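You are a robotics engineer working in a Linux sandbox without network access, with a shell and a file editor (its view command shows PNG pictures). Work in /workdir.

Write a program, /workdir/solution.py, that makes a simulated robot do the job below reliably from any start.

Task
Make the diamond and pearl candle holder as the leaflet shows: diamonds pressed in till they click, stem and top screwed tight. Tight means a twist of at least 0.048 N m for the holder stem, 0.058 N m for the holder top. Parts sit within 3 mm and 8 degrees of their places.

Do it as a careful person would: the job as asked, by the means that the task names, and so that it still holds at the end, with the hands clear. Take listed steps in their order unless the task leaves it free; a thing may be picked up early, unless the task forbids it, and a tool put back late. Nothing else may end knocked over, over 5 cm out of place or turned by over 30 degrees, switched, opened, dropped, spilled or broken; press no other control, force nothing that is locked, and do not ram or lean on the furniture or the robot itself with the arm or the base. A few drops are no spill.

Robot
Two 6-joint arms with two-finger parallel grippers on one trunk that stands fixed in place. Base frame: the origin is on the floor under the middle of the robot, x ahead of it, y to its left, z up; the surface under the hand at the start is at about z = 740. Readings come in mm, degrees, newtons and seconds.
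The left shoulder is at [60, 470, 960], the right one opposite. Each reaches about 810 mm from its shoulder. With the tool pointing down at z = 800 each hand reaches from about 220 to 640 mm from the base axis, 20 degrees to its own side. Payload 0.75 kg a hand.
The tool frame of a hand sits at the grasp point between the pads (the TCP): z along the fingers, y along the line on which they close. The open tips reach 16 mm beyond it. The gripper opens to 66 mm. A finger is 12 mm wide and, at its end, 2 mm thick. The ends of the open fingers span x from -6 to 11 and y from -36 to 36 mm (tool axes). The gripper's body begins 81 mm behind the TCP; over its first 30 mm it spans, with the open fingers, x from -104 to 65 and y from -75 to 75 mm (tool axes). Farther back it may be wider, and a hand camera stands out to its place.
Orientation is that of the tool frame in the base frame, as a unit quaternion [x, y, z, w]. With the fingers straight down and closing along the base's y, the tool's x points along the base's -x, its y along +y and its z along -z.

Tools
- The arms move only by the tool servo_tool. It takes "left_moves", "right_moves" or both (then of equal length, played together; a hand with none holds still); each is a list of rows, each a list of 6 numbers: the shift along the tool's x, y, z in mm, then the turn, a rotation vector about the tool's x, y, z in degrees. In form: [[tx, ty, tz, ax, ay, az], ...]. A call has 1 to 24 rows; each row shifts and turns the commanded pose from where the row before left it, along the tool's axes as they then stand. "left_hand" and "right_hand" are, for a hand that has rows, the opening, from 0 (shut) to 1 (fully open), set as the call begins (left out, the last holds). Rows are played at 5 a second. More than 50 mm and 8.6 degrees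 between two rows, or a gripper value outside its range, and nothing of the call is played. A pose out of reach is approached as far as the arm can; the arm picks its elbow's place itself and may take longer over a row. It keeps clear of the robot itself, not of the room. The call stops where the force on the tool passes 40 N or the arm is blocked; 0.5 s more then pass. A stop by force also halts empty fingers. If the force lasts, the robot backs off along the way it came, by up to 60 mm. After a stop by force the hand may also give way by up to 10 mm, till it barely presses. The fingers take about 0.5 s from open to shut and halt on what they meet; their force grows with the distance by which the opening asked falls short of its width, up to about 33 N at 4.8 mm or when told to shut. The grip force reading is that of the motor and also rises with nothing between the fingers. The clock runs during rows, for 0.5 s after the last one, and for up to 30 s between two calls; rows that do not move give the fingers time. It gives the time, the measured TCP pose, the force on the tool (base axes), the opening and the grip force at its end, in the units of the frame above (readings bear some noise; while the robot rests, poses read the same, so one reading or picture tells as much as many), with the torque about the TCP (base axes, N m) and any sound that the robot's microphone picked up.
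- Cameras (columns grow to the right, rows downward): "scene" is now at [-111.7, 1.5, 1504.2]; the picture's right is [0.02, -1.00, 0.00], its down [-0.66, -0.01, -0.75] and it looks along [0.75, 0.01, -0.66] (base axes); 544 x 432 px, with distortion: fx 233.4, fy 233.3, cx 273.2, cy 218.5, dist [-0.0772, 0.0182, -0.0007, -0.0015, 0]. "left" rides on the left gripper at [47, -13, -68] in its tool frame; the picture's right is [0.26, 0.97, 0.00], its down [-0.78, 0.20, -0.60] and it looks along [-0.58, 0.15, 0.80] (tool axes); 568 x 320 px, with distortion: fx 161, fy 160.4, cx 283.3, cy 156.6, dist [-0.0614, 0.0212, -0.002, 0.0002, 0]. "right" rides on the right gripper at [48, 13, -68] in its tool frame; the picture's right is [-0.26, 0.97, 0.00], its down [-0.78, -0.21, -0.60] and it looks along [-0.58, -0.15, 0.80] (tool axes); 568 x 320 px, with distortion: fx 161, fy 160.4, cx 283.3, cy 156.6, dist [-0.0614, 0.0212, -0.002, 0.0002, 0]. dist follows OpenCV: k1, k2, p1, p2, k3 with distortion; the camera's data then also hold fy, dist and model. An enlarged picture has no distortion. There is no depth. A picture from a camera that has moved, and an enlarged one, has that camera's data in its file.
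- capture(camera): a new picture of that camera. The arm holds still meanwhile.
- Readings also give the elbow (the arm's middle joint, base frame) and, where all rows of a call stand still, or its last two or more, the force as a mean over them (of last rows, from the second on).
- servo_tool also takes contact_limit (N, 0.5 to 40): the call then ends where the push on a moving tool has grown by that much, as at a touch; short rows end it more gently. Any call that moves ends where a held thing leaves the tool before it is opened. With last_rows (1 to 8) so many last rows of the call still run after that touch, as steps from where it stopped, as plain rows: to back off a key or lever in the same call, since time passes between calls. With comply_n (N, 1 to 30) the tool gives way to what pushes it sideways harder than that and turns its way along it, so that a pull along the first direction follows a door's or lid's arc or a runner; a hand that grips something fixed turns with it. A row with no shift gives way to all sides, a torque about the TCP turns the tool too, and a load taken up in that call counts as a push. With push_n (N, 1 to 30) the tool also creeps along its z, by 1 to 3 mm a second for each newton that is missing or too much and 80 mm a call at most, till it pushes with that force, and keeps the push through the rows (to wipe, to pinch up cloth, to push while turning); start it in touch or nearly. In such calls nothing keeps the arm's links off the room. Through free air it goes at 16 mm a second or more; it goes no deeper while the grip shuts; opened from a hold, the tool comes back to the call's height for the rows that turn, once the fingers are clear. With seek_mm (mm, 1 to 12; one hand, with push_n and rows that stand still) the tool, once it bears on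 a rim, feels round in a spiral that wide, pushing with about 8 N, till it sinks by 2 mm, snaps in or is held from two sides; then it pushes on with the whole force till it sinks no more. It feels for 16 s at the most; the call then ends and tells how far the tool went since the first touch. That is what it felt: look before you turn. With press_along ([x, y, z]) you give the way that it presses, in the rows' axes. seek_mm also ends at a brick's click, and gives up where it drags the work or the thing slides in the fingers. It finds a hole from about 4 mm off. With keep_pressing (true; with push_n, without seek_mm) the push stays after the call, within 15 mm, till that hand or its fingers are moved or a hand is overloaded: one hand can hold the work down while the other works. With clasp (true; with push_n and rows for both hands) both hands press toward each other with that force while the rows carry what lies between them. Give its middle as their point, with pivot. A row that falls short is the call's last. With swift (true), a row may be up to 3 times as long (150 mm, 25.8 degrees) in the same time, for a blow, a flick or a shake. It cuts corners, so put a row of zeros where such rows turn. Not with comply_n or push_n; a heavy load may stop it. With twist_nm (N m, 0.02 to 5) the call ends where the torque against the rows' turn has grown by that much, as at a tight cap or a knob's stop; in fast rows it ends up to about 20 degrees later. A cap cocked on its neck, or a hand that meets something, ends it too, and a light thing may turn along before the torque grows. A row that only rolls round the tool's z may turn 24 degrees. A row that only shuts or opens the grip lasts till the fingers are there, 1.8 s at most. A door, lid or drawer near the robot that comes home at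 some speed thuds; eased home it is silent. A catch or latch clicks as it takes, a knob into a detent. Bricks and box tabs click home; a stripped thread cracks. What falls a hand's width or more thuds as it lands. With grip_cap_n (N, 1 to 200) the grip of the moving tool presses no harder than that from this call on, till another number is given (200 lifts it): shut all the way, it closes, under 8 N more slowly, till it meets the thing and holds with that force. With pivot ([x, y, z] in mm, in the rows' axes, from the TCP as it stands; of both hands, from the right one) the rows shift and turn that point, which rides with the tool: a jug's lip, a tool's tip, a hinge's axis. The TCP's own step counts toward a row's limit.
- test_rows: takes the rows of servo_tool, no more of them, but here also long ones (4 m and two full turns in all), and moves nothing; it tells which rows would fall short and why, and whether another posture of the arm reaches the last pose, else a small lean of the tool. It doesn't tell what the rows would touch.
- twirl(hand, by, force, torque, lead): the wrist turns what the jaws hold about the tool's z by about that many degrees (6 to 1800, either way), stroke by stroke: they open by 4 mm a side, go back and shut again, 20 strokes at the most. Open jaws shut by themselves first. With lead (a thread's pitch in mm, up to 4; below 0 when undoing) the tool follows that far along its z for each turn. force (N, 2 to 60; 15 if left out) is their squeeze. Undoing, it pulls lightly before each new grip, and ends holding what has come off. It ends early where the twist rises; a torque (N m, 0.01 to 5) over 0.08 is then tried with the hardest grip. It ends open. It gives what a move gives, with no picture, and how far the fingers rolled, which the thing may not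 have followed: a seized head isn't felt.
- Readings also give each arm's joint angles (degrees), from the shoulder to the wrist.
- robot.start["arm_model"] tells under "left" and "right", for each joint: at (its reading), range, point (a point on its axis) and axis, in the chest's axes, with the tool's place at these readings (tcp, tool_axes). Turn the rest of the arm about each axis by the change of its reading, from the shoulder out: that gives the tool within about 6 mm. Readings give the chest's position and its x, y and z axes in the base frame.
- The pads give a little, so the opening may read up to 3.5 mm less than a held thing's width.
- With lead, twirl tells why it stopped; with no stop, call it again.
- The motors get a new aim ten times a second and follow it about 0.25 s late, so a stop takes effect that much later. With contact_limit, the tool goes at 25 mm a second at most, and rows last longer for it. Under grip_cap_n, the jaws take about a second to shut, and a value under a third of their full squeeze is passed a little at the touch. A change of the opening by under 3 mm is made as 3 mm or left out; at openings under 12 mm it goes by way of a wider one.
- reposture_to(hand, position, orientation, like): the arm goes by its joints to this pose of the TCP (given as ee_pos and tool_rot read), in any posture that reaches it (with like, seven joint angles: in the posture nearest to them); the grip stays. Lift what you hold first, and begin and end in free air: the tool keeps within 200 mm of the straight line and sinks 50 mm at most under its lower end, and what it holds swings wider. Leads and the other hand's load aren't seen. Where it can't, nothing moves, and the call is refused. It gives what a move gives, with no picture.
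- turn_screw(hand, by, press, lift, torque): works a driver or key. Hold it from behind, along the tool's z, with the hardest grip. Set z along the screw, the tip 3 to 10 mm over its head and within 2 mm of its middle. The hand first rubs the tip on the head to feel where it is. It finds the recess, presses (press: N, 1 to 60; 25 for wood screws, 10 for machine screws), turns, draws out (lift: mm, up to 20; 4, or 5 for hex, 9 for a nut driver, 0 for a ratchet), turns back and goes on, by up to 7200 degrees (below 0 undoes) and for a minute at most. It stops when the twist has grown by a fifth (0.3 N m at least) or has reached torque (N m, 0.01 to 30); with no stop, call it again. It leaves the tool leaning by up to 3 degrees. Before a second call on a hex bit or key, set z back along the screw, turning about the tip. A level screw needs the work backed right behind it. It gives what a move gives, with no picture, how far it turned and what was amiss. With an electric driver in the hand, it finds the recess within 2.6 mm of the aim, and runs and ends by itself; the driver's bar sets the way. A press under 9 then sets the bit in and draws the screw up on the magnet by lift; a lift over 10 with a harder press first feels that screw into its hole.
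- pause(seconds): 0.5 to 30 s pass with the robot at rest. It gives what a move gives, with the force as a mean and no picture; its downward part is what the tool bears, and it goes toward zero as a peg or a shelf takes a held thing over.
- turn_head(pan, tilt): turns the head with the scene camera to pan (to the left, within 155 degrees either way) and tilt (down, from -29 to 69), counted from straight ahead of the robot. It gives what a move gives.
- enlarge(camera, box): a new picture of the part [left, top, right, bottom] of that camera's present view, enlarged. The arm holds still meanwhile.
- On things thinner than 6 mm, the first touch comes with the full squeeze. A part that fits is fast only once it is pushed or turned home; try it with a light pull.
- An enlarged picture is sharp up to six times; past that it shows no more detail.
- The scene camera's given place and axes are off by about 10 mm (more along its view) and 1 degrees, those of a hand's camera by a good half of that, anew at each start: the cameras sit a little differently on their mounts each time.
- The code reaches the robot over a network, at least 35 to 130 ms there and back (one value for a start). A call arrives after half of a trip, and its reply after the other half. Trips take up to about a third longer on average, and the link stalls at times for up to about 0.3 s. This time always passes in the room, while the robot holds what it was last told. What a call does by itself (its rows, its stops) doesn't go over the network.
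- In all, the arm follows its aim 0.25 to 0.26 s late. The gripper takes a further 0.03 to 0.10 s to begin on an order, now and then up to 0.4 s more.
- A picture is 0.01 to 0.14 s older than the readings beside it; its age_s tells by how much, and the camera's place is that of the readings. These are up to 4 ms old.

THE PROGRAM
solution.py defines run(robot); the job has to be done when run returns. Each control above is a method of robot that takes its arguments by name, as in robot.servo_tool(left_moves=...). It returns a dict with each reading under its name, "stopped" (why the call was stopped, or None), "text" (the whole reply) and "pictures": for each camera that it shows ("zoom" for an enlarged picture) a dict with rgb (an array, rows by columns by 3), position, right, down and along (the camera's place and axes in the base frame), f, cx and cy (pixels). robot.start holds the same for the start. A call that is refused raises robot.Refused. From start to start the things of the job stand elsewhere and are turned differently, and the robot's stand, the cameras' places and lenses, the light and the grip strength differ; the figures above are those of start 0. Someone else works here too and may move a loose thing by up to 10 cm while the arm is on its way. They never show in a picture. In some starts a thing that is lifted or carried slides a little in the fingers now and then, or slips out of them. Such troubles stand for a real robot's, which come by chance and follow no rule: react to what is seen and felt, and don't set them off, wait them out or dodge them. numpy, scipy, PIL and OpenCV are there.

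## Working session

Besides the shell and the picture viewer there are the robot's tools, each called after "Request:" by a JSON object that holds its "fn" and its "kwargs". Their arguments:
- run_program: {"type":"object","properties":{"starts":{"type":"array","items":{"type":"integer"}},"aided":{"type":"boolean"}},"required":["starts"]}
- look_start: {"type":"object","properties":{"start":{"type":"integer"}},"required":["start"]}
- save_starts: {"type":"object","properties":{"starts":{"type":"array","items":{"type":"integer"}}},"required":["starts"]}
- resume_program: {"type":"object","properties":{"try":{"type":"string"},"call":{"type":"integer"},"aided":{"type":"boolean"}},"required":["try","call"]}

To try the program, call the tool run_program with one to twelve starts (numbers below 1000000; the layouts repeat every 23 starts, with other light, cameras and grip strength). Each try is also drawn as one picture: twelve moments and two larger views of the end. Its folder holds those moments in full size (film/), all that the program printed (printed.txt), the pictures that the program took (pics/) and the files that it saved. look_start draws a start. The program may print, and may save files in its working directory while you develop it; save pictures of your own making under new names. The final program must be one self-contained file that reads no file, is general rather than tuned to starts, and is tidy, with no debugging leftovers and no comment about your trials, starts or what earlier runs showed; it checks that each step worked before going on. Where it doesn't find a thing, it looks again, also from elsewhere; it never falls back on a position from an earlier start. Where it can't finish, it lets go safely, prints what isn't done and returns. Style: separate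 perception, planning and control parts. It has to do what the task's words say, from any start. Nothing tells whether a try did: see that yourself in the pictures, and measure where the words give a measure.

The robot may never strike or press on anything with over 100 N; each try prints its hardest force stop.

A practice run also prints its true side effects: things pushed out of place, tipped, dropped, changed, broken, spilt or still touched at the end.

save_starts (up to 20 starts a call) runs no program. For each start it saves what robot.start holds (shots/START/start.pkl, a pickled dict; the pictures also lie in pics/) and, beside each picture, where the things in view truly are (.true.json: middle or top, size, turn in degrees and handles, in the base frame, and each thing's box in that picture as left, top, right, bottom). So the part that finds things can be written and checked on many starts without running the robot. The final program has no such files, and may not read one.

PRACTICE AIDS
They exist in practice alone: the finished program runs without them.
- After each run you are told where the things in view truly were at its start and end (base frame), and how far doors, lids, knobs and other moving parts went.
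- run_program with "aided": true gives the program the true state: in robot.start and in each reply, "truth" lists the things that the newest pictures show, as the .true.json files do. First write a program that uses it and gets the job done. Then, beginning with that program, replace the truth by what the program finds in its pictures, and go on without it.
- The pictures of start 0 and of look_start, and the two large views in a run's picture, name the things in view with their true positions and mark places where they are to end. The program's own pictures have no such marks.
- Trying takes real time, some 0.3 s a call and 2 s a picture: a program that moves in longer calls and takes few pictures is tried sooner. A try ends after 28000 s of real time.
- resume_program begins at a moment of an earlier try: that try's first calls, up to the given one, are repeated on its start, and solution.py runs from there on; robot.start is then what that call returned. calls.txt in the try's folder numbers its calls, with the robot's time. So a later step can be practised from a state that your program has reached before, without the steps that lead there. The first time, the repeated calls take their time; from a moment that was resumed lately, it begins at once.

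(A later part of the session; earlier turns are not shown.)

```bash
cd /workdir; cat src/40_routes.py src/45_grasps.py src/50_arm.py
```

```text
# ======================================================================================
# Planning: free space and routes
# ======================================================================================


ROBOT_PLATE = Solid(pose(position=(0, 0, TABLE)), (195, 900, 105))
BARELY = 1.0  # the least margin, in degrees, with which a posture is used


def clearance(spheres, T, solids):
    """How far spheres that ride with the pose T are from the table and from some solids."""
    centres, radii = transform(T, spheres[:, :3]), spheres[:, 3]
    least = float((centres[:, 2] - radii).min()) - TABLE
    for solid in solids:
        if np.linalg.norm(solid.T[:3, 3] - T[:3, 3]) - np.linalg.norm(solid.half) - solid.padding < 260 + least:
            least = min(least, float((solid.distance(centres) - radii).min()))
    return least


def posture(kinematics, T, margin=6.0):
    """Joint angles for a pose, if they keep away from the limits and from a straight wrist or elbow."""
    q = kinematics.solve(T) if kinematics.stretch(T) < 598 - 3 * margin else None
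    if q is None or q[4] < 6 + 2 * margin or abs(q[3]) > 115 or kinematics.margin(q) < margin:
        return None
    return q


def raised(kinematics, q, height):
    """The posture with the tool at least that high, drawn in toward the shoulder if need be."""
    T = kinematics.forward(q)
    if T[2, 3] >= height:
        return q
    inward = unit((kinematics.shoulder - T[:3, 3]) * [1, 1, 0])
    for drawn in range(0, 200, 15):
        above = posture(kinematics, shifted(T, Z * (height - T[2, 3]) + inward * drawn))
        if above is not None and np.abs(above - q).max() < 90:
            return above
    return q - [0, math.degrees((height - T[2, 3]) / 500), 0, 0, 0, 0]


def joint_path(kinematics, corners, step=40.0, turn=7.5):
    """Joint angles, one for each row, through some postures."""
    path = []
    for a, b in zip(corners, corners[1:]):
        poses = [kinematics.forward(a + (b - a) * s) for s in np.linspace(0, 1, 7)]
        moves = [difference(B, A) for A, B in zip(poses, poses[1:])]
        count = math.ceil(6 * max(max(np.linalg.norm(m[3:]) / step, np.linalg.norm(m[:3]) / turn) for m in moves))
        path += [a + (b - a) * k / count for k in range(1, count + 1)]
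    return path


def plan_route(kinematics, start, goal, spheres, solids, margin=22.0):
    """The shortest of a few routes that keeps its distance, or failing that the safest of them."""
    ends = [kinematics.forward(q) for q in (start, goal)]
    rooms = [clearance(spheres, T, solids) for T in ends]

    def shortfall(q):
        T = kinematics.forward(q)
        wanted = min([margin] + [room - 1.5 + 0.2 * np.linalg.norm(T[:3, 3] - end[:3, 3]) for room, end in zip(rooms, ends)])
        return wanted - clearance(spheres, T, solids)

    options = []
    for height in (0, 70, 100, 130, 165, 200, 250):
        corners = [start] + [raised(kinematics, q, TABLE + height) for q in (start, goal)] + [goal]
        worst = max(map(shortfall, joint_path(kinematics, corners, 15.0, 7.5)), default=0.0)
        options.append((max(worst, 0.0) + height / 1000, corners))
        if worst <= 0:
            break
    return joint_path(kinematics, min(options, key=lambda option: option[0])[1])


def tool_orientations(tilts, step):
    """Orientations with the tool pointing down or leaning by the given angles, in all directions and spins."""
    return [turn_onto(-Z, -heading(lean, tilt)) @ rotation([0, 0, spin]) @ DOWNWARD
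            for tilt in tilts for lean in (range(0, 360, 45) if tilt else [0]) for spin in range(0, 360, step)]


VIEW_ORIENTATIONS = tool_orientations((0, 15, 30, 45), 20)
# Directions in the tool frame in which the hand's camera sees past or between the open fingers.
SIGHT_LINES = unit([(-0.18, 0, 1), (-0.42, 0, 1), (-0.72, 0, 1)])


def viewpoints(arm, point, distance, solids, cost, room=14.0, lines=SIGHT_LINES):
    """Postures that have a point at that distance from the hand's camera, with the directions of view.

    They come in the order of `cost`, a function of the posture and the direction.
    """
    eye, options = arm.calibration.mount(arm.side)[:3, 3], []
    for line in lines:
        aim = (eye + line * distance) * [1, 0, 1]
        for R in VIEW_ORIENTATIONS:
            T, direction = pose(R, point - R @ aim), R @ unit(aim - eye)
            if direction[2] < -0.45 and T[2, 3] > TABLE + TIP + room:
                q = posture(arm.kinematics, T)
                if q is not None:
                    options.append((cost(q, direction), T, q, direction))
    for _, T, q, direction in sorted(options, key=lambda option: option[0]):
        if clearance(hand_spheres(arm.side, OPENING), T, solids) > room:
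            yield q, direction


def effort(a, b):
    """A measure, in degrees, of how far apart two postures are."""
    return float(np.linalg.norm((a - b) * [1.5, 1.5, 1.2, 0.7, 0.7, 0.5]))


# ======================================================================================
# Planning: how to take a part, and how to put it down or in
# ======================================================================================

SITE = np.array([335.0, 0.0, TABLE])  # where both hands can work on the holder from straight above
HOVER = 14.0  # how far over the holder a part waits while both are measured
STROKE = 310.0  # degrees that the wrist turns a screwed part at a time


def cheapest(options, extra, slack=0.0):
    """The best, or within `slack` of it, of some (cost, option) pairs once a slower further cost is added."""
    best = math.inf, None
    for cost, option in sorted(options, key=lambda pair: pair[0]):
        if cost + slack >= best[0]:
            break
        best = min(best, (cost + extra(option), option), key=lambda pair: pair[0])
    return best


def stroke_cost(arm, T, back, gap, solids):
    """What speaks against a tool pose that is reached in a straight line from `back`."""
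    q, before = (posture(arm.kinematics, end, BARELY) for end in (T, shifted(T, back)))
    if q is None or before is None or np.abs(q - before).max() > 45:
        return math.inf
    spheres = hand_spheres(arm.side, round(gap))
    room = math.inf
    for share in (0, 0.15, 0.4, 1):
        room = min(room, clearance(spheres, shifted(T, back * share), solids))
        if room < -0.5:
            return math.inf
    margin = arm.kinematics.margin(q)
    awkward = np.maximum([arm.kinematics.stretch(T) - 545, 32 - q[4], 60 - 4 * q[4], 20 - margin, 60 - 12 * margin], 0).sum()
    return 6 * max(3 - room, 0) ** 2 + 0.4 * awkward + 0.03 * effort(q, arm.read_joints)


def carrying_poses(held, position, tilt):
    """Tool poses, all round, that have a held part at some place with its axis tilted by that much."""
    axis = heading(0, tilt)
    R = turn_onto(held.axis, axis)
    if tilt > 0:
        R = max((rotation(axis * roll) @ R for roll in range(0, 360, 3)), key=lambda R: -R[2, 2])
    turned = [rotation(Z * azimuth) @ R for azimuth in range(0, 360, 10)]
    return [pose(R, position - R @ held.position) for R in turned]


def release_gap(kind):
    return min(kind.width + (8 if kind.ball else 11), OPENING)


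def plan_mount(arm, held, seats, scene, gap=None):
    """The cost, and the seat and tool pose, of the best way to bring a held part to one of some seats."""
    options = []
    for seat in seats:
        place = transform(scene.foot.T, seat.position)
        nearness = 0.15 * (600 - np.linalg.norm(place - arm.kinematics.shoulder) + 100)
        options += [(nearness, (seat, T)) for T in carrying_poses(held, place + Z * seat.proud, 0)]
    solids, gap = scene.solids(), release_gap(held.kind) if gap is None else gap
    return cheapest(options, lambda o: stroke_cost(arm, o[1], Z * (o[0].entry + HOVER), gap, solids))


def upright_over(tool, held, position):
    """The nearest tool pose that has a held part upright at some place."""
    R = turn_onto(tool[:3, :3] @ held.axis, Z) @ tool[:3, :3]
    return pose(R, position - R @ held.position)


def plan_press(arm, point, solids):
    """The cost and tool pose of the best way to set the shut fingers' end on a point."""
    options = [(tilt, pose(R, point - R @ FINGERTIPS)) for tilt in (0, 10, 20) for R in tool_orientations((tilt,), 20)]
    return cheapest(options, lambda T: stroke_cost(arm, shifted(T, Z * 4), Z * 18, 0, solids), 10)


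def wound_back(arm, position, local):
    """The upright tool pose, its wrist wound back for a stroke, that has a point of the tool at some place."""
    q = arm.kinematics.solve(pose(DOWNWARD, position - DOWNWARD @ local))
    R = DOWNWARD @ rotation(Z * (0 if q is None else -STROKE / 2 - q[5] * arm.kinematics.signs[5]))
    return pose(R, position - R @ local)


def free_spots(arm, scene, without=()):
    """Some free places on the table at which a hand can lean every way."""
    spots = box(range(300, 490, 30), arm.sign * np.arange(110, 530, 30), (TABLE + 10,))
    room = np.min([solid.distance(spots) for solid in scene.solids(without)], axis=0)
    reach = np.linalg.norm((spots - arm.kinematics.shoulder)[:, :2], axis=1)
    crowded = np.maximum(170 - np.linalg.norm(spots - scene.foot.position, axis=1), 0)
    cost = 3 * np.maximum(75 - room, 0) + np.abs(reach - 410) + crowded + 1000 * (room < 40)
    return [spots[k] * [1, 1, 0] + Z * TABLE for k in np.argsort(cost)[:3]]


def plan_set_down(arm, held, rest, spots, solids):
    """The cost and tool pose of the best way to leave a held part on the table in one of its rests."""
    kind, options = held.kind, []
    for miss in (0, 8, -8, 16) if kind.ball else (0, 6):
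        tilt = abs(rest + miss)
        for rank, spot in enumerate(spots):
            poses = carrying_poses(held, spot + Z * (kind.height(tilt) + 0.8), tilt)
            lean = angle_between(poses[0][:3, 2], -Z)
            if clearance(hand_spheres(arm.side, round(release_gap(kind))), poses[0], []) > 0.5:
                options += [(1.5 * abs(miss) + 6 * rank + max(lean - 30, 0), T) for T in poses]

    def extra(T):
        cost = stroke_cost(arm, T, Z * 35, release_gap(kind), solids)
        if rest and cost < math.inf:
            part = held.moved(T)
            across = unit(np.cross(Z, part.axis))
            z = rotation(across * 40) @ -Z
            again = pose(np.c_[np.cross(-across, z), -across, z], part.position - 10 * z)
            cost += min(stroke_cost(arm, again, Z * 35, kind.width + 10, solids), 60)
        return cost

    return cheapest(options, extra, 20)


def plan_rest(arm, held, spots, solids):
    """The cost and tool pose of the set-down that leaves a held part nearest to upright."""
    for rank, rest in enumerate(held.kind.rests):
        cost, T = plan_set_down(arm, held, rest, spots, solids)
        if T is not None:
            return 150 * (rank + 1) + cost / 2, T
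    return math.inf, None


def plan_site(arm, held, scene):
    """The cost and tool pose of the best way to stand the foot where the work is done."""
    solids = scene.solids([scene.foot])
    sites = SITE + box(range(-30, 16, 15), range(-30, 31, 10), (0,))
    room = np.min([solid.distance(sites + Z * 8) for solid in solids], axis=0) - 50
    far = np.hypot(sites[:, 0] - arm.kinematics.shoulder[0], np.abs(sites[:, 1]) + abs(arm.kinematics.shoulder[1]))
    site = sites[np.argmax(2 * np.minimum(room, 25) - np.maximum(far - 548, 0) - 0.2 * np.linalg.norm(sites - SITE, axis=1))]
    options = [(0.0, T) for T in carrying_poses(held, site + Z * 0.6, 0)]
    return cheapest(options, lambda T: stroke_cost(arm, T, Z * 35, release_gap(FOOT), solids))


def mountable(held):
    """Whether a part lies in the fingers so that it can be mounted as it is."""
    return angle_between(held.axis, -Z) <= held.kind.slant + 4 and abs(held.axis[1]) < 0.3


def upright_in_hand(held):
    """The same part, with its axis turned toward the wrist if either end will do."""
    flip = held.kind.two_ended and held.axis[2] > 0
    return Part(held.kind, held.T @ pose(rotation(X * 180))) if flip else held


@dataclass
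class Grasp:
    tool: np.ndarray
    back: np.ndarray  # from there to where the approach begins
    held: Part  # in the tool's frame
    gap: float


def grasp_options(part):
    """Pairs of a cost and a grasp: the fingers close square to the axis, or on a ball in any direction."""
    kind = part.kind
    level = unit(np.cross(Z, part.axis) + 1e-9 * X)
    closings = [(0, rotation(part.axis * turn) @ level) for turn in range(0, 360, 10)]
    if kind.ball:
        closings += [(40, y) for y in map(heading, range(0, 360, 15)) if abs(y @ part.axis) > 0.25]
    top = part.outline()[:, 2].max()
    for oblique, y in closings:
        down = unit(y * y[2] - Z)
        for pitch in (0, 8, 15, 20, 25, 30, 35, 39, 42, 45, 48, 51) if abs(y[2]) < 0.45 else ():
            for z in {0: [down]}.get(pitch, [rotation(y * way * pitch) @ down for way in (1, -1)]):
                R = np.c_[np.cross(y, z), y, z]
                for rank, (height, depth) in enumerate(kind.grips):
                    T = pose(R, transform(part.T, Z * height) - R @ [PAD_MIDDLE, 0, depth])
                    back = -down * max(top - T[2, 3] + TIP + 10, 30)
                    cost = oblique + 40 * abs(y[2]) + 0.1 * pitch + 0.7 * max(pitch - 30, 0) + 5 * rank
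                    for narrow, margin in enumerate((14, 8)):
                        held = upright_in_hand(part.moved(inverse(T)))
                        yield cost + 8 * narrow, Grasp(T, back, held, min(kind.width + margin, OPENING))


def plan_grasp(arm, part, scene):
    """The cost of the best grasp, counting what has to follow it, and that grasp."""
    kind, others, own = part.kind, scene.solids([part]), part.solids()
    spots, known = free_spots(arm, scene, [part])[:1], {}

    def sequel(held):
        if kind is FOOT:
            return plan_site(arm, held, scene)[0]
        if mountable(held) and angle_between(held.axis, -Z) <= kind.slant:
            cost = plan_mount(arm, held, scene.free_seats(kind)[:2], scene)[0]
            if cost < math.inf:
                return cost / 4
        return plan_rest(arm, held, spots, others)[0]

    def least(held):
        """What follows costs at least this. A diamond's peg is in sight where it points toward the camera."""
        slant = angle_between(held.axis, -Z)
        if kind is FOOT or slant <= kind.slant:
            return 0.0, 0.6 * angle_between(held.axis, -heading(0, 20) if kind is DIAMOND else -Z)
        return 150.0 * (1 + sum(slant > rest + 66 for rest in kind.rests)), 0.0

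    def extra(grasp):
        cost = stroke_cost(arm, grasp.tool, grasp.back, grasp.gap, others + own)
        if cost == math.inf or clearance(hand_spheres(arm.side, round(kind.width + 2)), grasp.tool, own) < -1.5:
            return math.inf
        key = tuple(np.rint(np.r_[grasp.held.axis * 25, grasp.held.position]))
        if key not in known:
            known[key] = sequel(grasp.held)
        return cost + max(known[key] - least(grasp.held)[0], 0)

    return cheapest([(cost + sum(least(grasp.held)), grasp) for cost, grasp in grasp_options(part)], extra, 15)


def settled(held):
    """How a part lies once the fingers have shut on it: between them, and square to them."""
    pads = np.array([PAD_MIDDLE, 0, 9])
    grip = held.position + held.axis * ((pads - held.position) @ held.axis) * (not held.kind.ball)
    turn = turn_onto(held.axis, unit(held.axis * [1, 0, 1])) if abs(held.axis[1]) < 0.25 else np.eye(3)
    return held.moved(pose(turn, grip * [1, 0, 1] - turn @ grip))


# ======================================================================================
# Control: the arms and cameras
# ======================================================================================

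STILL = [0.0] * 6


class Arm:
    """One arm, commanded in true poses: it makes up for its joints' offsets, sag and friction."""

    # How far a joint trails its command, in degrees: with its weight (per N m) and against its travel.
    SAG = np.array([0.0, 0.136, 0.11, 0.6, 0.6, 0.0])
    DRAG = np.array([0.15, 0.17, 0.33, 0.16, 0.18, 0.2])
    DRAG_PER_LOAD = np.array([0.0, 0.077, 0.0, 0.0, 0.0, 0.0])
    GIVE = np.array([0.4, 0.2, 0.17, 0.9, 0.9, 0.0])  # degrees for each N m of a push
    SLACK = np.array([0.06, 0.06, 0.1, 0.15, 0.15, 0.4])  # errors that are not worth a move

    def __init__(self, robot, side, calibration):
        self.robot, self.side, self.calibration = robot, side, calibration
        self.sign = 1 if side == "left" else -1
        self.kinematics = calibration.kinematics[side]
        # What the joints need beyond that model, backward and forward: on the whole, and just here.
        self.trim, self.local = np.zeros((2, 6)), np.zeros((2, 6))
        self.held, self.heard, self.lens = None, "", robot.start["pictures"][side]
        self.take(robot.start)
        self.command = self.order = None

    def take(self, reply):
        """Takes over the readings of a reply."""
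        name = self.side + "_"
        self.read_pose = read_pose(reply, self.side)
        self.read_joints = np.array(reply[name + "joint angles"])[Kinematics.JOINTS]
        self.gap = reply[name + "finger_gap"]
        self.heard += str(reply.get("heard", ""))
        return reply

    @property
    def pose(self):
        return self.calibration.true_pose(self.side, self.read_pose, self.read_joints)

    @property
    def joints(self):
        rough = self.read_joints + self.calibration.joint_errors(self.side, self.read_joints)
        fine = self.kinematics.solve(self.pose, rough)
        return fine if fine is not None and np.abs(fine - rough).max() < 0.5 else rough

    def lead(self, q, way):
        """How far the command has to lie beyond q for the joints to come to rest there, travelling that way."""
        loads = self.kinematics.loads(q)
        learned = ((self.trim + self.local) * [(1 - way) / 2, (1 + way) / 2]).sum(0)
        return way * (self.DRAG + self.DRAG_PER_LOAD * np.abs(loads)) - self.SAG * loads + learned

    def rows_for(self, order):
        """Rows that command some true joint angles."""
        self.order = order
        return self.rows_to(self.kinematics.forward(order - self.calibration.joint_errors(self.side, order)))

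    def rows_to(self, target):
        """Rows that take the commanded pose to `target`, rounded as the robot rounds them."""
        step = difference(target, self.command)
        rows = []
        for left in range(math.ceil(max(np.linalg.norm(step[3:]) / 48, np.linalg.norm(step[:3]) / 8.2, 1)), 0, -1):
            move = inverse(self.command) @ blend(self.command, target, 1 / left)
            row = np.round(np.r_[move[:3, 3], rotation_vector(move[:3, :3])], 1)
            self.command = self.command @ pose(rotation(row[3:]), row[:3])
            rows.append(row.tolist())
        return rows

    def play(self, rows, gap=None, **options):
        """Plays rows, in as many calls as it takes, until one is stopped."""
        if gap is not None:
            options[self.side + "_hand"] = float(np.clip(gap / OPENING, 0, 1))
        for i in range(0, len(rows), 24):
            reply = self.take(self.robot.servo_tool(**{self.side + "_moves": rows[i:i + 24]}, **options))
            if reply["stopped"]:
                self.command = None
                break
        return reply

    def follow(self, path, gap=None, rest=0, learn=True, **options):
        """Goes through joint angles, one row each, and learns how far the joints trailed."""
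        if self.command is None:
            self.synchronise()
        start = self.joints
        path = np.array([start] + list(path))
        moving = np.abs(path - start).max(0) > self.SLACK
        before, rows, way = self.order, [], np.sign(path[-1] - start)
        self.local *= np.exp(-np.abs(path[-1] - start) / 6)
        for last, q in zip(path, path[1:]):
            way = np.where(np.abs(q - last) > 0.08, np.sign(q - last), way)
            rows += self.rows_for(np.where(moving, q + self.lead(q, way), before))
        reply = self.play(rows + [STILL] * rest or [STILL], gap, **options)
        if learn and len(path) > 1 and not reply["stopped"]:
            slow = moving & (np.abs(path[-1] - path[-2]) < 0.8)
            error = np.clip(path[-1] - self.joints, -0.5, 0.5) * [slow & (way < 0), slow & (way > 0)]
            self.local = np.clip(self.local + error, -0.6, 0.6)
            lasting = 0.2 * self.local * (error != 0) * (np.abs(path[-1] - start) > 0.5)
            self.trim, self.local = self.trim + lasting, self.local - lasting
        return reply

    def line(self, target, step):
        """Joint angles along the straight way to a pose, `step` mm apart, as far as it is in reach."""
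        start, q, path = self.pose, self.joints, []
        move = difference(target, start)
        count = math.ceil(max(np.linalg.norm(move[3:]) / step, np.linalg.norm(move[:3]) / min(step, 6), 1))
        for k in range(1, count + 1):
            q = self.kinematics.solve(blend(start, target, k / count), q)
            if q is None:
                break
            path.append(q)
        return path

    def move(self, target, step=4.0, **options):
        return self.follow(self.line(target, step), **{"rest": 1, **options})

    def descend(self, target, **options):
        """Comes onto a pose in a straight line, slowly at the end."""
        way = self.pose[:3, 3] - target[:3, 3]
        if np.linalg.norm(way) > 13:
            reply = self.move(shifted(target, unit(way) * 7), 7.0)
            if reply["stopped"]:
                return reply
        return self.move(target, 3.0, **options)

    def turn_about(self, point, angle, step, **options):
        """Rolls the tool about a line along its z axis, keeping up its push. Returns the reply and the turn made."""
        start, q, rows = self.pose @ pose(position=point), self.joints, []
        ahead = self.order - q
        for part in np.linspace(0, angle, math.ceil(abs(angle) / step) + 1)[1:]:
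            q = self.kinematics.solve(start @ pose(rotation(Z * part)) @ pose(position=-point), q)
            rows += self.rows_for(q + ahead)
        before = self.read_joints[5]
        return self.play(rows, **options), abs(self.read_joints[5] - before)

    def press(self, force, point=(0, 0, 0), rows=6, rest=2, **options):
        """Leans straight down with a point of the tool, harder by about that many newtons."""
        if self.command is None:
            self.synchronise()
        before = self.order
        extra = self.GIVE * self.kinematics.torques(self.joints, -Z * force, transform(self.pose, point))
        ramp = [row for k in range(1, rows + 1) for row in self.rows_for(before + extra * k / rows)]
        return self.play(ramp + [STILL] * rest, **options)

    def ease(self):
        """Stops leaning on anything."""
        if self.command is None:
            self.synchronise()
        else:
            self.play(self.rows_for(self.joints + self.lead(self.joints, np.zeros(6))))

    def synchronise(self):
        """Commands the pose at which the arm stands, after a call that has changed the command by itself."""
        q = self.joints
        self.order = q + self.lead(q, np.zeros(6))
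        self.command = self.kinematics.forward(self.order - self.calibration.joint_errors(self.side, q))
        self.take(self.robot.reposture_to(
            hand=self.side, position=self.command[:3, 3].tolist(),
            orientation=Rotation.from_matrix(self.command[:3, :3]).as_quat().tolist()))

    def set_gap(self, gap, rows=4, **options):
        return self.play([STILL] * rows, gap, **options)

    def view(self, picture):
        return self.calibration.place(View(picture, self.side, self.read_pose[:3, 3], self.read_joints, self.gap))

    def zoom(self, points):
        """An enlarged picture that holds some points."""
        whole = self.view(self.lens)
        whole.T = self.pose @ self.calibration.mount(self.side)
        return self.view(self.robot.enlarge(camera=self.side, box=zoom_box(whole, points))["pictures"]["zoom"])


def zoom_box(view, points):
    """The box of a whole picture, of the same proportions, to enlarge so as to see some points."""
    pixels = view.project(points)
    low, high, size = pixels.min(0), pixels.max(0), np.array([view.width, view.height], float)
    extent = size * np.clip(((high - low) / size).max(), 1 / 6.5, 0.6)
    corner = np.clip((low + high - extent) / 2, 0, size - extent)
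    return [int(round(c)) for c in (*corner, *(corner + extent))]
```

```bash
cd /workdir; cat src/60_rig.py src/70_handling.py src/90_job.py
```

```text
# ======================================================================================
# Control: getting about and looking
# ======================================================================================


class Trouble(Exception):
    """A step did not go as planned and may be tried afresh."""


def check(reply, doing):
    if reply["stopped"]:
        raise Trouble(f"{doing}: {reply['stopped']}")


class Rig:
    """Both arms and all cameras, with what is known about them and about the table."""

    def __init__(self, robot):
        self.robot = robot
        self.calibration = Calibration(robot.start)
        self.arms = [Arm(robot, side, self.calibration) for side in SIDES]
        self.scene = Scene({}, [ROBOT_PLATE])

    def arms_for(self, point):
        return sorted(self.arms, key=lambda arm: np.linalg.norm(point - arm.kinematics.shoulder))

    def go(self, arm, q, gap=None, solids=None):
        """Takes an arm to a posture, keeping the hand and what it holds away from things."""
        if q is None:
            raise Trouble(f"a pose is out of the {arm.side} arm's reach")
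        narrows = gap is not None and gap < arm.gap
        spheres = hand_spheres(arm.side, round(gap if narrows else arm.gap))
        spheres = spheres if arm.held is None else np.vstack([spheres, arm.held.spheres()])
        route = plan_route(arm.kinematics, arm.joints, q, spheres, solids or self.scene.solids())
        check(arm.follow(route, gap if narrows else None, rest=1), f"moving the {arm.side} arm")
        if gap is not None and abs(gap - arm.gap) > 2:
            arm.set_gap(gap, 2)

    def swing(self, arm, q):
        """Takes an arm to a posture the direct way."""
        if q is None:
            raise Trouble(f"a pose is out of the {arm.side} arm's reach")
        check(arm.follow(joint_path(arm.kinematics, [arm.joints, q]), rest=1), f"turning the {arm.side} wrist")

    def park(self, arm, solids=None):
        q = posture(arm.kinematics, pose(DOWNWARD, (290, 470 * arm.sign, 990)))
        if effort(q, arm.joints) > 8:
            self.go(arm, q, None if arm.held else OPENING, solids)

    def use(self, arm):
        """Gets the other arm out of this one's way."""
        for other in self.arms:
            if other is not arm:
                self.park(other)
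        return arm

    def overview(self):
        """A picture of the whole table."""
        for arm in self.arms:
            self.park(arm)
        whole = self.calibration.place(View(self.robot.capture(camera="scene")["pictures"]["scene"], "scene"))
        replies = [self.robot.enlarge(camera="scene", box=zoom_box(whole, tile)) for tile in TILES]
        return overhead(whole, [self.calibration.place(View(r["pictures"]["zoom"], "scene")) for r in replies])

    def survey(self):
        """Finds the foot and the loose parts anew."""
        scene = self.scene
        search = Search(self.overview(), scene)
        trace_view(search.view)
        if scene.foot is not None:
            fit = measure_holder(search.view, scene, span=8)
            trace("holder", round(fit.support, 2), fit.T[:3, 3] - scene.foot.position)
        if scene.foot is None or fit.support < 0.3:
            share, foot = search.best(FOOT)
            trace("foot", round(share, 2), foot and foot.position)
            if foot is None:
                raise Trouble("the foot is not in sight")
            scene.foot = Part(FOOT, flat_pose(*foot.position[:2], azimuth_of(foot.T[:3, 0])))
        scene.loose, scene.pegs = search.loose_parts(), search.pegs()

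    def face(self, arm, points, slope, distance=110.0, avoid=()):
        """Aims the hand's camera at some points, at that angle from the vertical, and returns the direction."""
        middle, now = (points.min(0) + points.max(0)) / 2, arm.joints
        distance += np.linalg.norm(points - middle, axis=1).max() * 0.8

        def cost(q, direction):
            apart = min((angle_between(direction, other) for other in avoid), default=45)
            return 0.1 * effort(q, now) + abs(angle_between(direction, -Z) - slope) + 2 * max(45 - apart, 0)

        for farther in (0, 50, 110):
            for q, direction in viewpoints(arm, middle, distance + farther, self.scene.solids(), cost):
                self.go(arm, q, OPENING)
                return direction
        raise Trouble(f"the {arm.side} hand cannot get a close view")

    def look_at(self, arm, points, slopes):
        """Close views of some points, one at each of some angles from the vertical and all well apart."""
        views, directions = [], []
        for slope in slopes:
            directions.append(self.face(arm, points, slope, avoid=directions))
            views.append(arm.zoom(points))
        return views

    def calibrate(self):
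        """Finds the errors of all cameras and joints from pictures of the fingers and the two stands."""
        self.robot.turn_head(pan=0, tilt=48)
        view, scene = self.overview(), self.scene
        scene.walls = [ROBOT_PLATE, *filter(None, [find_leaflet(view)])]
        fits = find_stands(view)
        if len(fits) < len(STANDS):
            raise Trouble("a stand is not in sight")
        seen = {stand: inverse(view.T) @ fit.T for stand, fit in fits.items()}
        marks = {stand: self.calibration.add_landmark(fit.T) for stand, fit in fits.items()}
        for stand, mark in marks.items():
            self.calibration.add(view, mark, fit_shape([view], stand.shape, view.T @ seen[stand], LOOSE, (2, 1.5)))
        stem = rod(85, 0, 100).moved(self.calibration.landmark(marks[DIAMOND_STAND]))
        solids = scene.walls + [Solid(pose(position=(620, 0, TABLE)), (340, 700, 68)), stem]
        for arm in self.arms:
            self.sight_fingers(arm, view, solids)
            nearest = min(STANDS, key=lambda stand: np.linalg.norm(fits[stand].T[:3, 3] - arm.kinematics.shoulder))
            self.sight_stand(arm, nearest, marks[nearest], solids)
            self.park(arm, solids)
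        scene.stands = {stand: self.calibration.landmark(mark) for stand, mark in marks.items()}
        trace("residuals", [round(float(np.linalg.norm(self.calibration.residual(s))), 1) for s in self.calibration.sightings])

    def sight_fingers(self, arm, table, solids):
        """Looks at the hand's own fingertips where bare table lies behind them."""
        def upper_part(view, points):
            return transform(inverse(view.hand), points)[:, 2] < -15

        tips, eye = box((-8, 3, 14), (-50, -40, -28, 28, 40, 50), (-10, 5, 22)), self.calibration.mount(arm.side)[:3, 3]
        light = cv2.erode(np.minimum(table.gray / np.median(table.gray), 1), disc(12))

        def darkness(T):
            camera, rays = transform(T, eye), (tips - eye) @ T[:3, :3].T
            return -sample(light, table.project(camera + rays * (TABLE - camera[2]) / rays[:, 2:])[None]).mean()

        poses = [pose(rotation(Z * yaw) @ DOWNWARD, (x, y * arm.sign, 862))
                 for x in (300, 350, 400) for y in range(150, 500, 60) for yaw in range(0, 360, 30)]
        fits = []
        for T in sorted(poses, key=darkness):
            q = posture(arm.kinematics, T)
            if q is None or clearance(hand_spheres(arm.side, OPENING), T, solids) < 20:
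                continue
            self.go(arm, q, OPENING, solids)
            view = arm.zoom(transform(arm.pose, box((0,), (-52, 52), (-15, 30))))
            shape = Shape(finger_ends(view.gap), contrast=1, spacing=0.6)
            fit = locate(view, shape, view.hand, self.calibration.doubt(view, None), 0.5, upper_part)
            fit = fit_shape([view], shape, fit.T, LOOSE, (0.6, 0.5), upper_part)
            trace("fingers", arm.side, round(fit.support, 2), fit.count, difference(fit.T, view.hand))
            fits.append((fit.support * (np.linalg.norm(difference(fit.T, view.hand)[:3]) < 4.5), fit, view))
            if fits[-1][0] > 0.78 or len(fits) == 4:
                break
        support, fit, view = max(fits, key=lambda entry: entry[0], default=(0, None, None))
        if support < 0.55:
            raise Trouble(f"the {arm.side} hand's fingers were not made out")
        self.calibration.add(view, None, fit)

    def sight_stand(self, arm, stand, mark, solids, wanted=7):
        """Looks at a stand from postures that differ as much as they can."""
        options = [q for distance in (280, 200) for q, direction in viewpoints(
            arm, self.calibration.landmark(mark)[:3, 3], distance, solids, lambda q, _: effort(q, arm.read_joints),
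            22.0, SIGHT_LINES[:1]) if direction[2] < -0.6]
        tried, good = [], 0
        while options and good < wanted and len(tried) < 2 * wanted:
            tried.append(max(options, key=lambda q: min((effort(q, other) for other in tried), default=0)))
            self.go(arm, tried[-1], OPENING, solids)
            T = self.calibration.landmark(mark)
            view = arm.zoom(transform(T, stand.shape.solids[0] * (1.2 if good else 1.6)))
            fit = locate(view, stand.shape, T, self.calibration.doubt(view, mark), 1.5)
            fit = fit_shape([view], stand.shape, fit.T, LOOSE, (2, 1.5))
            trace("stand", arm.side, round(fit.support, 2), fit.count, difference(fit.T, T))
            if fit.support > 0.62 and fit.count > 80:
                self.calibration.add(view, mark, fit)
                good += 1
        if good < 4:
            raise Trouble(f"the {arm.side} hand's camera did not make out the {stand.name}")


# ======================================================================================
# Control: taking, putting down and mounting
# ======================================================================================

SURE = 0.33  # share of an outline that has to lie on edges for a part to count as seen


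class Worker:
    """Handles the parts, and checks after each move that it did what it was meant to."""

    def __init__(self, rig):
        self.rig, self.scene = rig, rig.scene

    def inspect(self, part):
        """Measures a roughly placed part from close by; tells whether it is there."""
        arm = self.rig.use(self.rig.arms_for(part.position)[0])
        views = self.rig.look_at(arm, part.outline(12), (10, 40))
        fit = measure_part(views, part, self.scene)
        trace_fit("inspect " + part.kind.name, fit, part, views)
        if fit.support < SURE:
            return False
        part.T = fit.T
        if part.kind in (WHITE_PEARL, PINK_PEARL):
            part.kind = PINK_PEARL if is_pink(views[0], part) else WHITE_PEARL
        return True

    def reach(self, arm, T, doing, tolerance=3.0):
        """Comes straight onto a pose; goes back if something is in the way."""
        start = arm.pose
        reply = arm.descend(T)
        miss = arm.pose[:3, 3] - T[:3, 3]
        trace("  reach", doing, miss, reply["stopped"])
        if reply["stopped"] or np.linalg.norm(miss) > tolerance:
            arm.move(start, 8.0, learn=False)
            raise Trouble(f"{doing}: {reply['stopped'] or 'something is in the way'}")

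    def shut(self, arm, kind, squeeze):
        """Closes the fingers and tells whether they hold something as wide as a part of that kind."""
        arm.set_gap(0, 5 if squeeze > 40 else 8, grip_cap_n=squeeze)
        trace("  shut", arm.gap)
        return abs(arm.gap - kind.width) < 3.5

    def let_go(self, arm, kind, rise):
        arm.set_gap(release_gap(kind), 3)
        arm.held = None
        arm.move(shifted(arm.pose, Z * rise), 7.0)

    def pick(self, arm, part, grasp):
        """Takes a part after a last look at it, and lifts it."""
        self.rig.go(self.rig.use(arm), posture(arm.kinematics, shifted(grasp.tool, grasp.back), BARELY), grasp.gap)
        view = arm.zoom(part.outline(7))
        fit = confirm_part(view, part)
        trace_fit("  confirm", fit, part, [view])
        if fit.support < 0.8 * SURE:
            raise Trouble(f"the {part.kind.name} is no longer where it was")
        shift = fit.T[:3, 3] - part.position
        part.T = shifted(part.T, shift)
        self.reach(arm, shifted(grasp.tool, shift), f"reaching for the {part.kind.name}")
        if not self.shut(arm, part.kind, part.kind.squeeze):
            arm.set_gap(grasp.gap, 3)
            arm.move(shifted(arm.pose, grasp.back), 7.0)
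            raise Trouble(f"the fingers missed the {part.kind.name}")
        arm.held = settled(upright_in_hand(part.moved(inverse(arm.pose))))
        self.scene.loose = [other for other in self.scene.loose if other is not part]
        check(arm.move(shifted(arm.pose, grasp.back), 6.0), f"lifting the {part.kind.name}")
        self.measure_held(arm)

    def measure_held(self, arm):
        """Looks how the part lies between the fingers now."""
        held = arm.held
        if abs(arm.gap - held.kind.width) > 4.5:
            raise Trouble(f"the {held.kind.name} has left the fingers")
        if held.kind is not FOOT:
            view = arm.zoom(transform(arm.pose, held.outline(7)))
            fit = measure_held(view, held)
            trace_fit("  held", fit, held, [view], view.hand)
            if fit.support > 0.6 * SURE:
                arm.held = Part(held.kind, fit.T)

    def measure_holder(self, arm, span=6.0):
        """Looks where the holder stands now."""
        points = np.vstack([part.outline(span) for part in self.scene.holder()])
        view = arm.zoom(points)
        fit = measure_holder(view, self.scene, [arm.held.moved(view.hand)] if arm.held else [], span)
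        trace_fit("  holder", fit, self.scene.foot, [view])
        if fit.support < SURE:
            raise Trouble("the holder is no longer where it was")
        self.scene.foot.T = flat_pose(*fit.T[:2, 3], azimuth_of(fit.T[:3, 0]))

    def set_down(self, arm):
        """Leaves the held part on the table, as near to upright as the hand can put it, and returns it."""
        kind = arm.held.kind
        solids = self.scene.solids([self.scene.foot] if kind is FOOT else [])
        if kind is FOOT:
            _, T = plan_site(arm, arm.held, self.scene)
        else:
            _, T = plan_rest(arm, arm.held, free_spots(arm, self.scene), solids)
        if T is None:
            raise Trouble(f"there is no way to put the {kind.name} down")
        planned = arm.held
        self.rig.go(arm, posture(arm.kinematics, shifted(T, Z * 35), BARELY), solids=solids)
        self.measure_held(arm)
        lowest = [(part.spheres()[:, 2] - part.spheres()[:, 3]).min() for part in (planned.moved(T), arm.held.moved(T))]
        self.reach(arm, shifted(T, Z * (lowest[0] - lowest[1])), f"putting the {kind.name} down", 6.0)
        part = arm.held.moved(arm.pose)
        self.let_go(arm, kind, 35)
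        if kind is FOOT:
            self.scene.foot.T = flat_pose(*part.position[:2], azimuth_of(part.T[:3, 0]))
        else:
            self.scene.loose.append(part)
        return part

    def insert(self, arm, seat, T):
        """Lowers the held part onto its seat and lets it go there."""
        kind, height = seat.kind, seat.entry - seat.proud
        self.rig.go(arm, posture(arm.kinematics, shifted(T, Z * (height + HOVER)), BARELY))
        for _ in range(4):
            self.measure_held(arm)
            self.measure_holder(arm)
            T = upright_over(arm.pose, arm.held, transform(self.scene.foot.T, seat.position) + Z * seat.proud)
            if posture(arm.kinematics, T, BARELY) is None:
                raise Trouble(f"the {kind.name} has swung in the fingers")
            check(arm.descend(shifted(T, Z * (height + 3))), f"bringing the {kind.name} to its place")
            trace_truth("  over", arm, T)
            for stop in (max(height - 5.5, 0), 0)[:1 + (height > 5.5)]:
                reply = arm.move(shifted(T, Z * stop), 2.5 if stop or height < 8 else 4.0, learn=False)
                trace_truth("  in", arm, shifted(T, Z * stop))
                if reply["stopped"] or arm.pose[2, 3] - T[2, 3] > stop + 2.5:
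                    break
            else:
                if kind in THREADS:
                    arm.press(5, arm.held.position, 3)
                    trace_truth("  pressed", arm, T)
                    arm.ease()
                self.scene.mounted.append(seat)
                return self.let_go(arm, kind, height + HOVER)
            arm.move(shifted(T, Z * (height + HOVER)), 5.0, learn=False)
        raise Trouble(f"the {kind.name} does not go into its place")

    def sits(self, arm, seat, proud=0.0):
        """Looks from the side whether a part is in its place on the holder."""
        self.rig.face(arm, np.vstack([part.outline() for part in self.scene.holder()]), 50, 80)
        self.measure_holder(arm)
        *others, expected = self.scene.holder()
        expected.T = shifted(expected.T, Z * proud)
        view = arm.zoom(expected.outline(8))
        fit = confirm_part(view, expected, others)
        trace_fit("  sits", fit, expected, [view])
        return fit.support > 0.8 * SURE and np.linalg.norm(fit.T[:3, 3] - expected.position) < 3.0

    def press_home(self, arm, seat):
        """Presses on a diamond with the shut fingers, harder and harder; tells whether it has clicked."""
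        top = seat.position + Z * (DIAMOND.height(180) + 1.0)
        _, T = plan_press(arm, transform(self.scene.foot.T, top), self.scene.solids())
        if T is None:
            raise Trouble("a diamond is out of reach")
        self.rig.go(arm, posture(arm.kinematics, shifted(T, Z * 22), BARELY), 0)
        self.measure_holder(arm)
        T[:3, 3] = transform(self.scene.foot.T, top) - T[:3, :3] @ FINGERTIPS
        self.reach(arm, T, "reaching for a diamond", 4.0)
        arm.heard = ""
        for more, rows in ((15, 5), (6, 3), (6, 3), (6, 3)):
            reply = arm.press(more, FINGERTIPS, rows, 3)
            trace("  press", more, reply[arm.side + "_force"], arm.pose[:3, 3] - T[:3, 3], arm.heard)
            if "snap" in arm.heard or reply["stopped"]:
                break
        arm.move(shifted(T, Z * 25), 6.0, learn=False)
        return "snap" in arm.heard

    def screw(self, arm, seat):
        """Turns a part that stands on its thread, stroke by stroke, until the twist tells twice that it is tight."""
        kind, thread, turned, stops = seat.kind, THREADS[seat.kind], 0.0, 0
        clear = kind.height(180) - thread.grip[2] + TIP + 12

        def grip_pose(above=0.0):
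            proud = max(seat.proud - PITCH * turned / 360, 0)
            return wound_back(arm, transform(self.scene.foot.T, seat.position) + Z * (proud + above), thread.grip)

        self.rig.go(arm, posture(arm.kinematics, grip_pose(clear), BARELY), thread.gap)
        while stops < 2:
            self.measure_holder(arm)
            self.reach(arm, grip_pose(), f"reaching for the {kind.name}", 4.0)
            gripped = self.shut(arm, kind, thread.squeeze)
            if gripped:
                arm.press(thread.push, thread.grip, 2, 1)
                step, twist = (2.5, thread.tight) if stops else (7.5, thread.seated)
                reply, stroke = arm.turn_about(thread.grip, STROKE, step, twist_nm=twist)
                turned += stroke
                stops = 0 if "torque" not in (reply["stopped"] or "") else 2 if stops and stroke < 45 else 1
                trace_turn(f"  stroke {stroke:.0f} {turned:.0f} {stops}", arm, reply)
                if stops == 2:
                    arm.press(thread.push, thread.grip, 2, 1)
                    trace_turn("  extra", arm, arm.turn_about(thread.grip, thread.extra, 2.5)[0])
                arm.ease()
                self.scene.foot.T[:2, 3] = transform(arm.pose, thread.grip)[:2]
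            arm.set_gap(thread.gap, 3)
            going_on = gripped and stops < 2 and turned < 6 * 360
            check(arm.move(shifted(arm.pose, Z * (14 if going_on else clear)), 7.0), f"leaving the {kind.name}")
            if going_on:
                self.rig.swing(arm, posture(arm.kinematics, grip_pose(14), BARELY))
            elif stops < 2:
                raise Trouble(f"the {kind.name} does not get tight")


# ======================================================================================
# The job
# ======================================================================================

ATTEMPTS = 8


class Job:
    """Works through the leaflet's steps, and starts a step afresh when something goes wrong in it."""

    def __init__(self, robot):
        self.robot, self.rig = robot, Rig(robot)
        self.worker, self.scene = Worker(self.rig), self.rig.scene
        self.pending = None  # the seat of a part that has been put in but is not yet checked and fast
        self.steps = [None] + [seat.kind for seat in SEATS]

    def run(self):
        while self.steps:
            trace_step(self)
            for _ in range(ATTEMPTS):
                try:
                    self.rig.calibrate() if self.steps[0] is None else self.mount(self.steps[0])
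                    break
                except (Trouble, self.robot.Refused) as trouble:
                    print("Trying again:", trouble)
                    trace("TROUBLE", trouble)
                    self.recover()
            else:
                print("Not done:", ", ".join(kind.name for kind in self.steps if kind))
                break
            del self.steps[0]
        self.recover()

    def recover(self):
        """Gets both hands empty and out of the way."""
        for arm in self.rig.arms:
            try:
                if arm.held is not None and abs(arm.gap - arm.held.kind.width) < 4.5:
                    self.worker.set_down(arm)
                arm.held = None
                self.rig.park(arm)
            except (Trouble, self.robot.Refused) as trouble:
                print("While clearing the hands:", trouble)
                trace("TROUBLE 2", trouble)

    def mount(self, kind):
        """One step of the leaflet."""
        self.rig.survey()
        if self.pending is None:
            self.bring_holder()
            self.pending = self.put_in(kind)
        seat, arm = self.pending, self.rig.use(self.arm_for(self.pending))
        if not self.worker.sits(arm, seat, seat.proud if kind in THREADS else 0):
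            self.scene.mounted.remove(seat)
            self.pending = None
            raise Trouble(f"the {kind.name} is not in its place")
        if kind is DIAMOND and not self.worker.press_home(arm, seat):
            raise Trouble("a diamond has not clicked")
        if kind in THREADS:
            self.worker.screw(arm, seat)
            if not self.worker.sits(arm, seat):
                raise Trouble(f"the {kind.name} is not fully screwed down")
        self.pending = None

    def arm_for(self, seat):
        """Of the arms that reach a seat well, the one that is nearer to it now."""
        place = transform(self.scene.foot.T, seat.position)
        return min(self.rig.arms, key=lambda arm: np.linalg.norm(arm.pose[:3, 3] - place)
                   + 30 * max(np.linalg.norm((place - arm.kinematics.shoulder)[:2]) - 570, 0))

    def bring_holder(self):
        """Moves the foot to where both hands reach it."""
        foot = self.scene.foot
        if np.linalg.norm(foot.position - SITE) > 45 and not self.scene.mounted:
            if not self.worker.inspect(foot):
                raise Trouble("the foot is not where it seemed to be")
            foot.T = flat_pose(*foot.position[:2], azimuth_of(foot.T[:3, 0]))
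            arm = self.take(foot)
            if arm is None:
                raise Trouble("there is no way to take the foot")
            self.worker.set_down(arm)
            self.worker.measure_holder(arm)

    def take(self, part):
        """Picks up a part with the arm that does so best, and returns that arm; None if neither can."""
        for arm in self.rig.arms_for(part.position):
            cost, grasp = plan_grasp(arm, part, self.scene)
            trace("grasp", arm.side, cost, grasp and (angle_between(grasp.tool[:3, 2], -Z), angle_between(grasp.held.axis, -Z), grasp.held.position))
            if grasp is not None:
                self.worker.pick(arm, part, grasp)
                return arm
        return None

    def fetch(self, kind):
        """Picks up the nearest loose part of some kind and returns the arm that holds it."""
        for part in sorted(self.scene.loose, key=lambda part: part.position[0]):
            if part.kind is kind:
                if not self.worker.inspect(part):
                    self.scene.loose.remove(part)
                    self.scene.dismissed.append(part)
                elif part.kind is kind and (arm := self.take(part)):
                    return arm
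        raise Trouble(f"no {kind.name} is to be had")

    def put_in(self, kind):
        """Brings a part to its seat, turning it upright on the table first if need be, and returns the seat."""
        arm, seats = self.fetch(kind), self.scene.free_seats(kind)[:None if kind is DIAMOND else 1]
        for _ in range(5):
            way = plan_mount(arm, arm.held, seats, self.scene)[1] if mountable(arm.held) else None
            if way is not None:
                self.worker.insert(arm, *way)
                return way[0]
            part = self.worker.set_down(arm)
            arm = self.worker.inspect(part) and self.take(part)
            if not arm:
                break
        raise Trouble(f"the {kind.name} could not be turned upright")


def run(robot):
    Job(robot).run()
```

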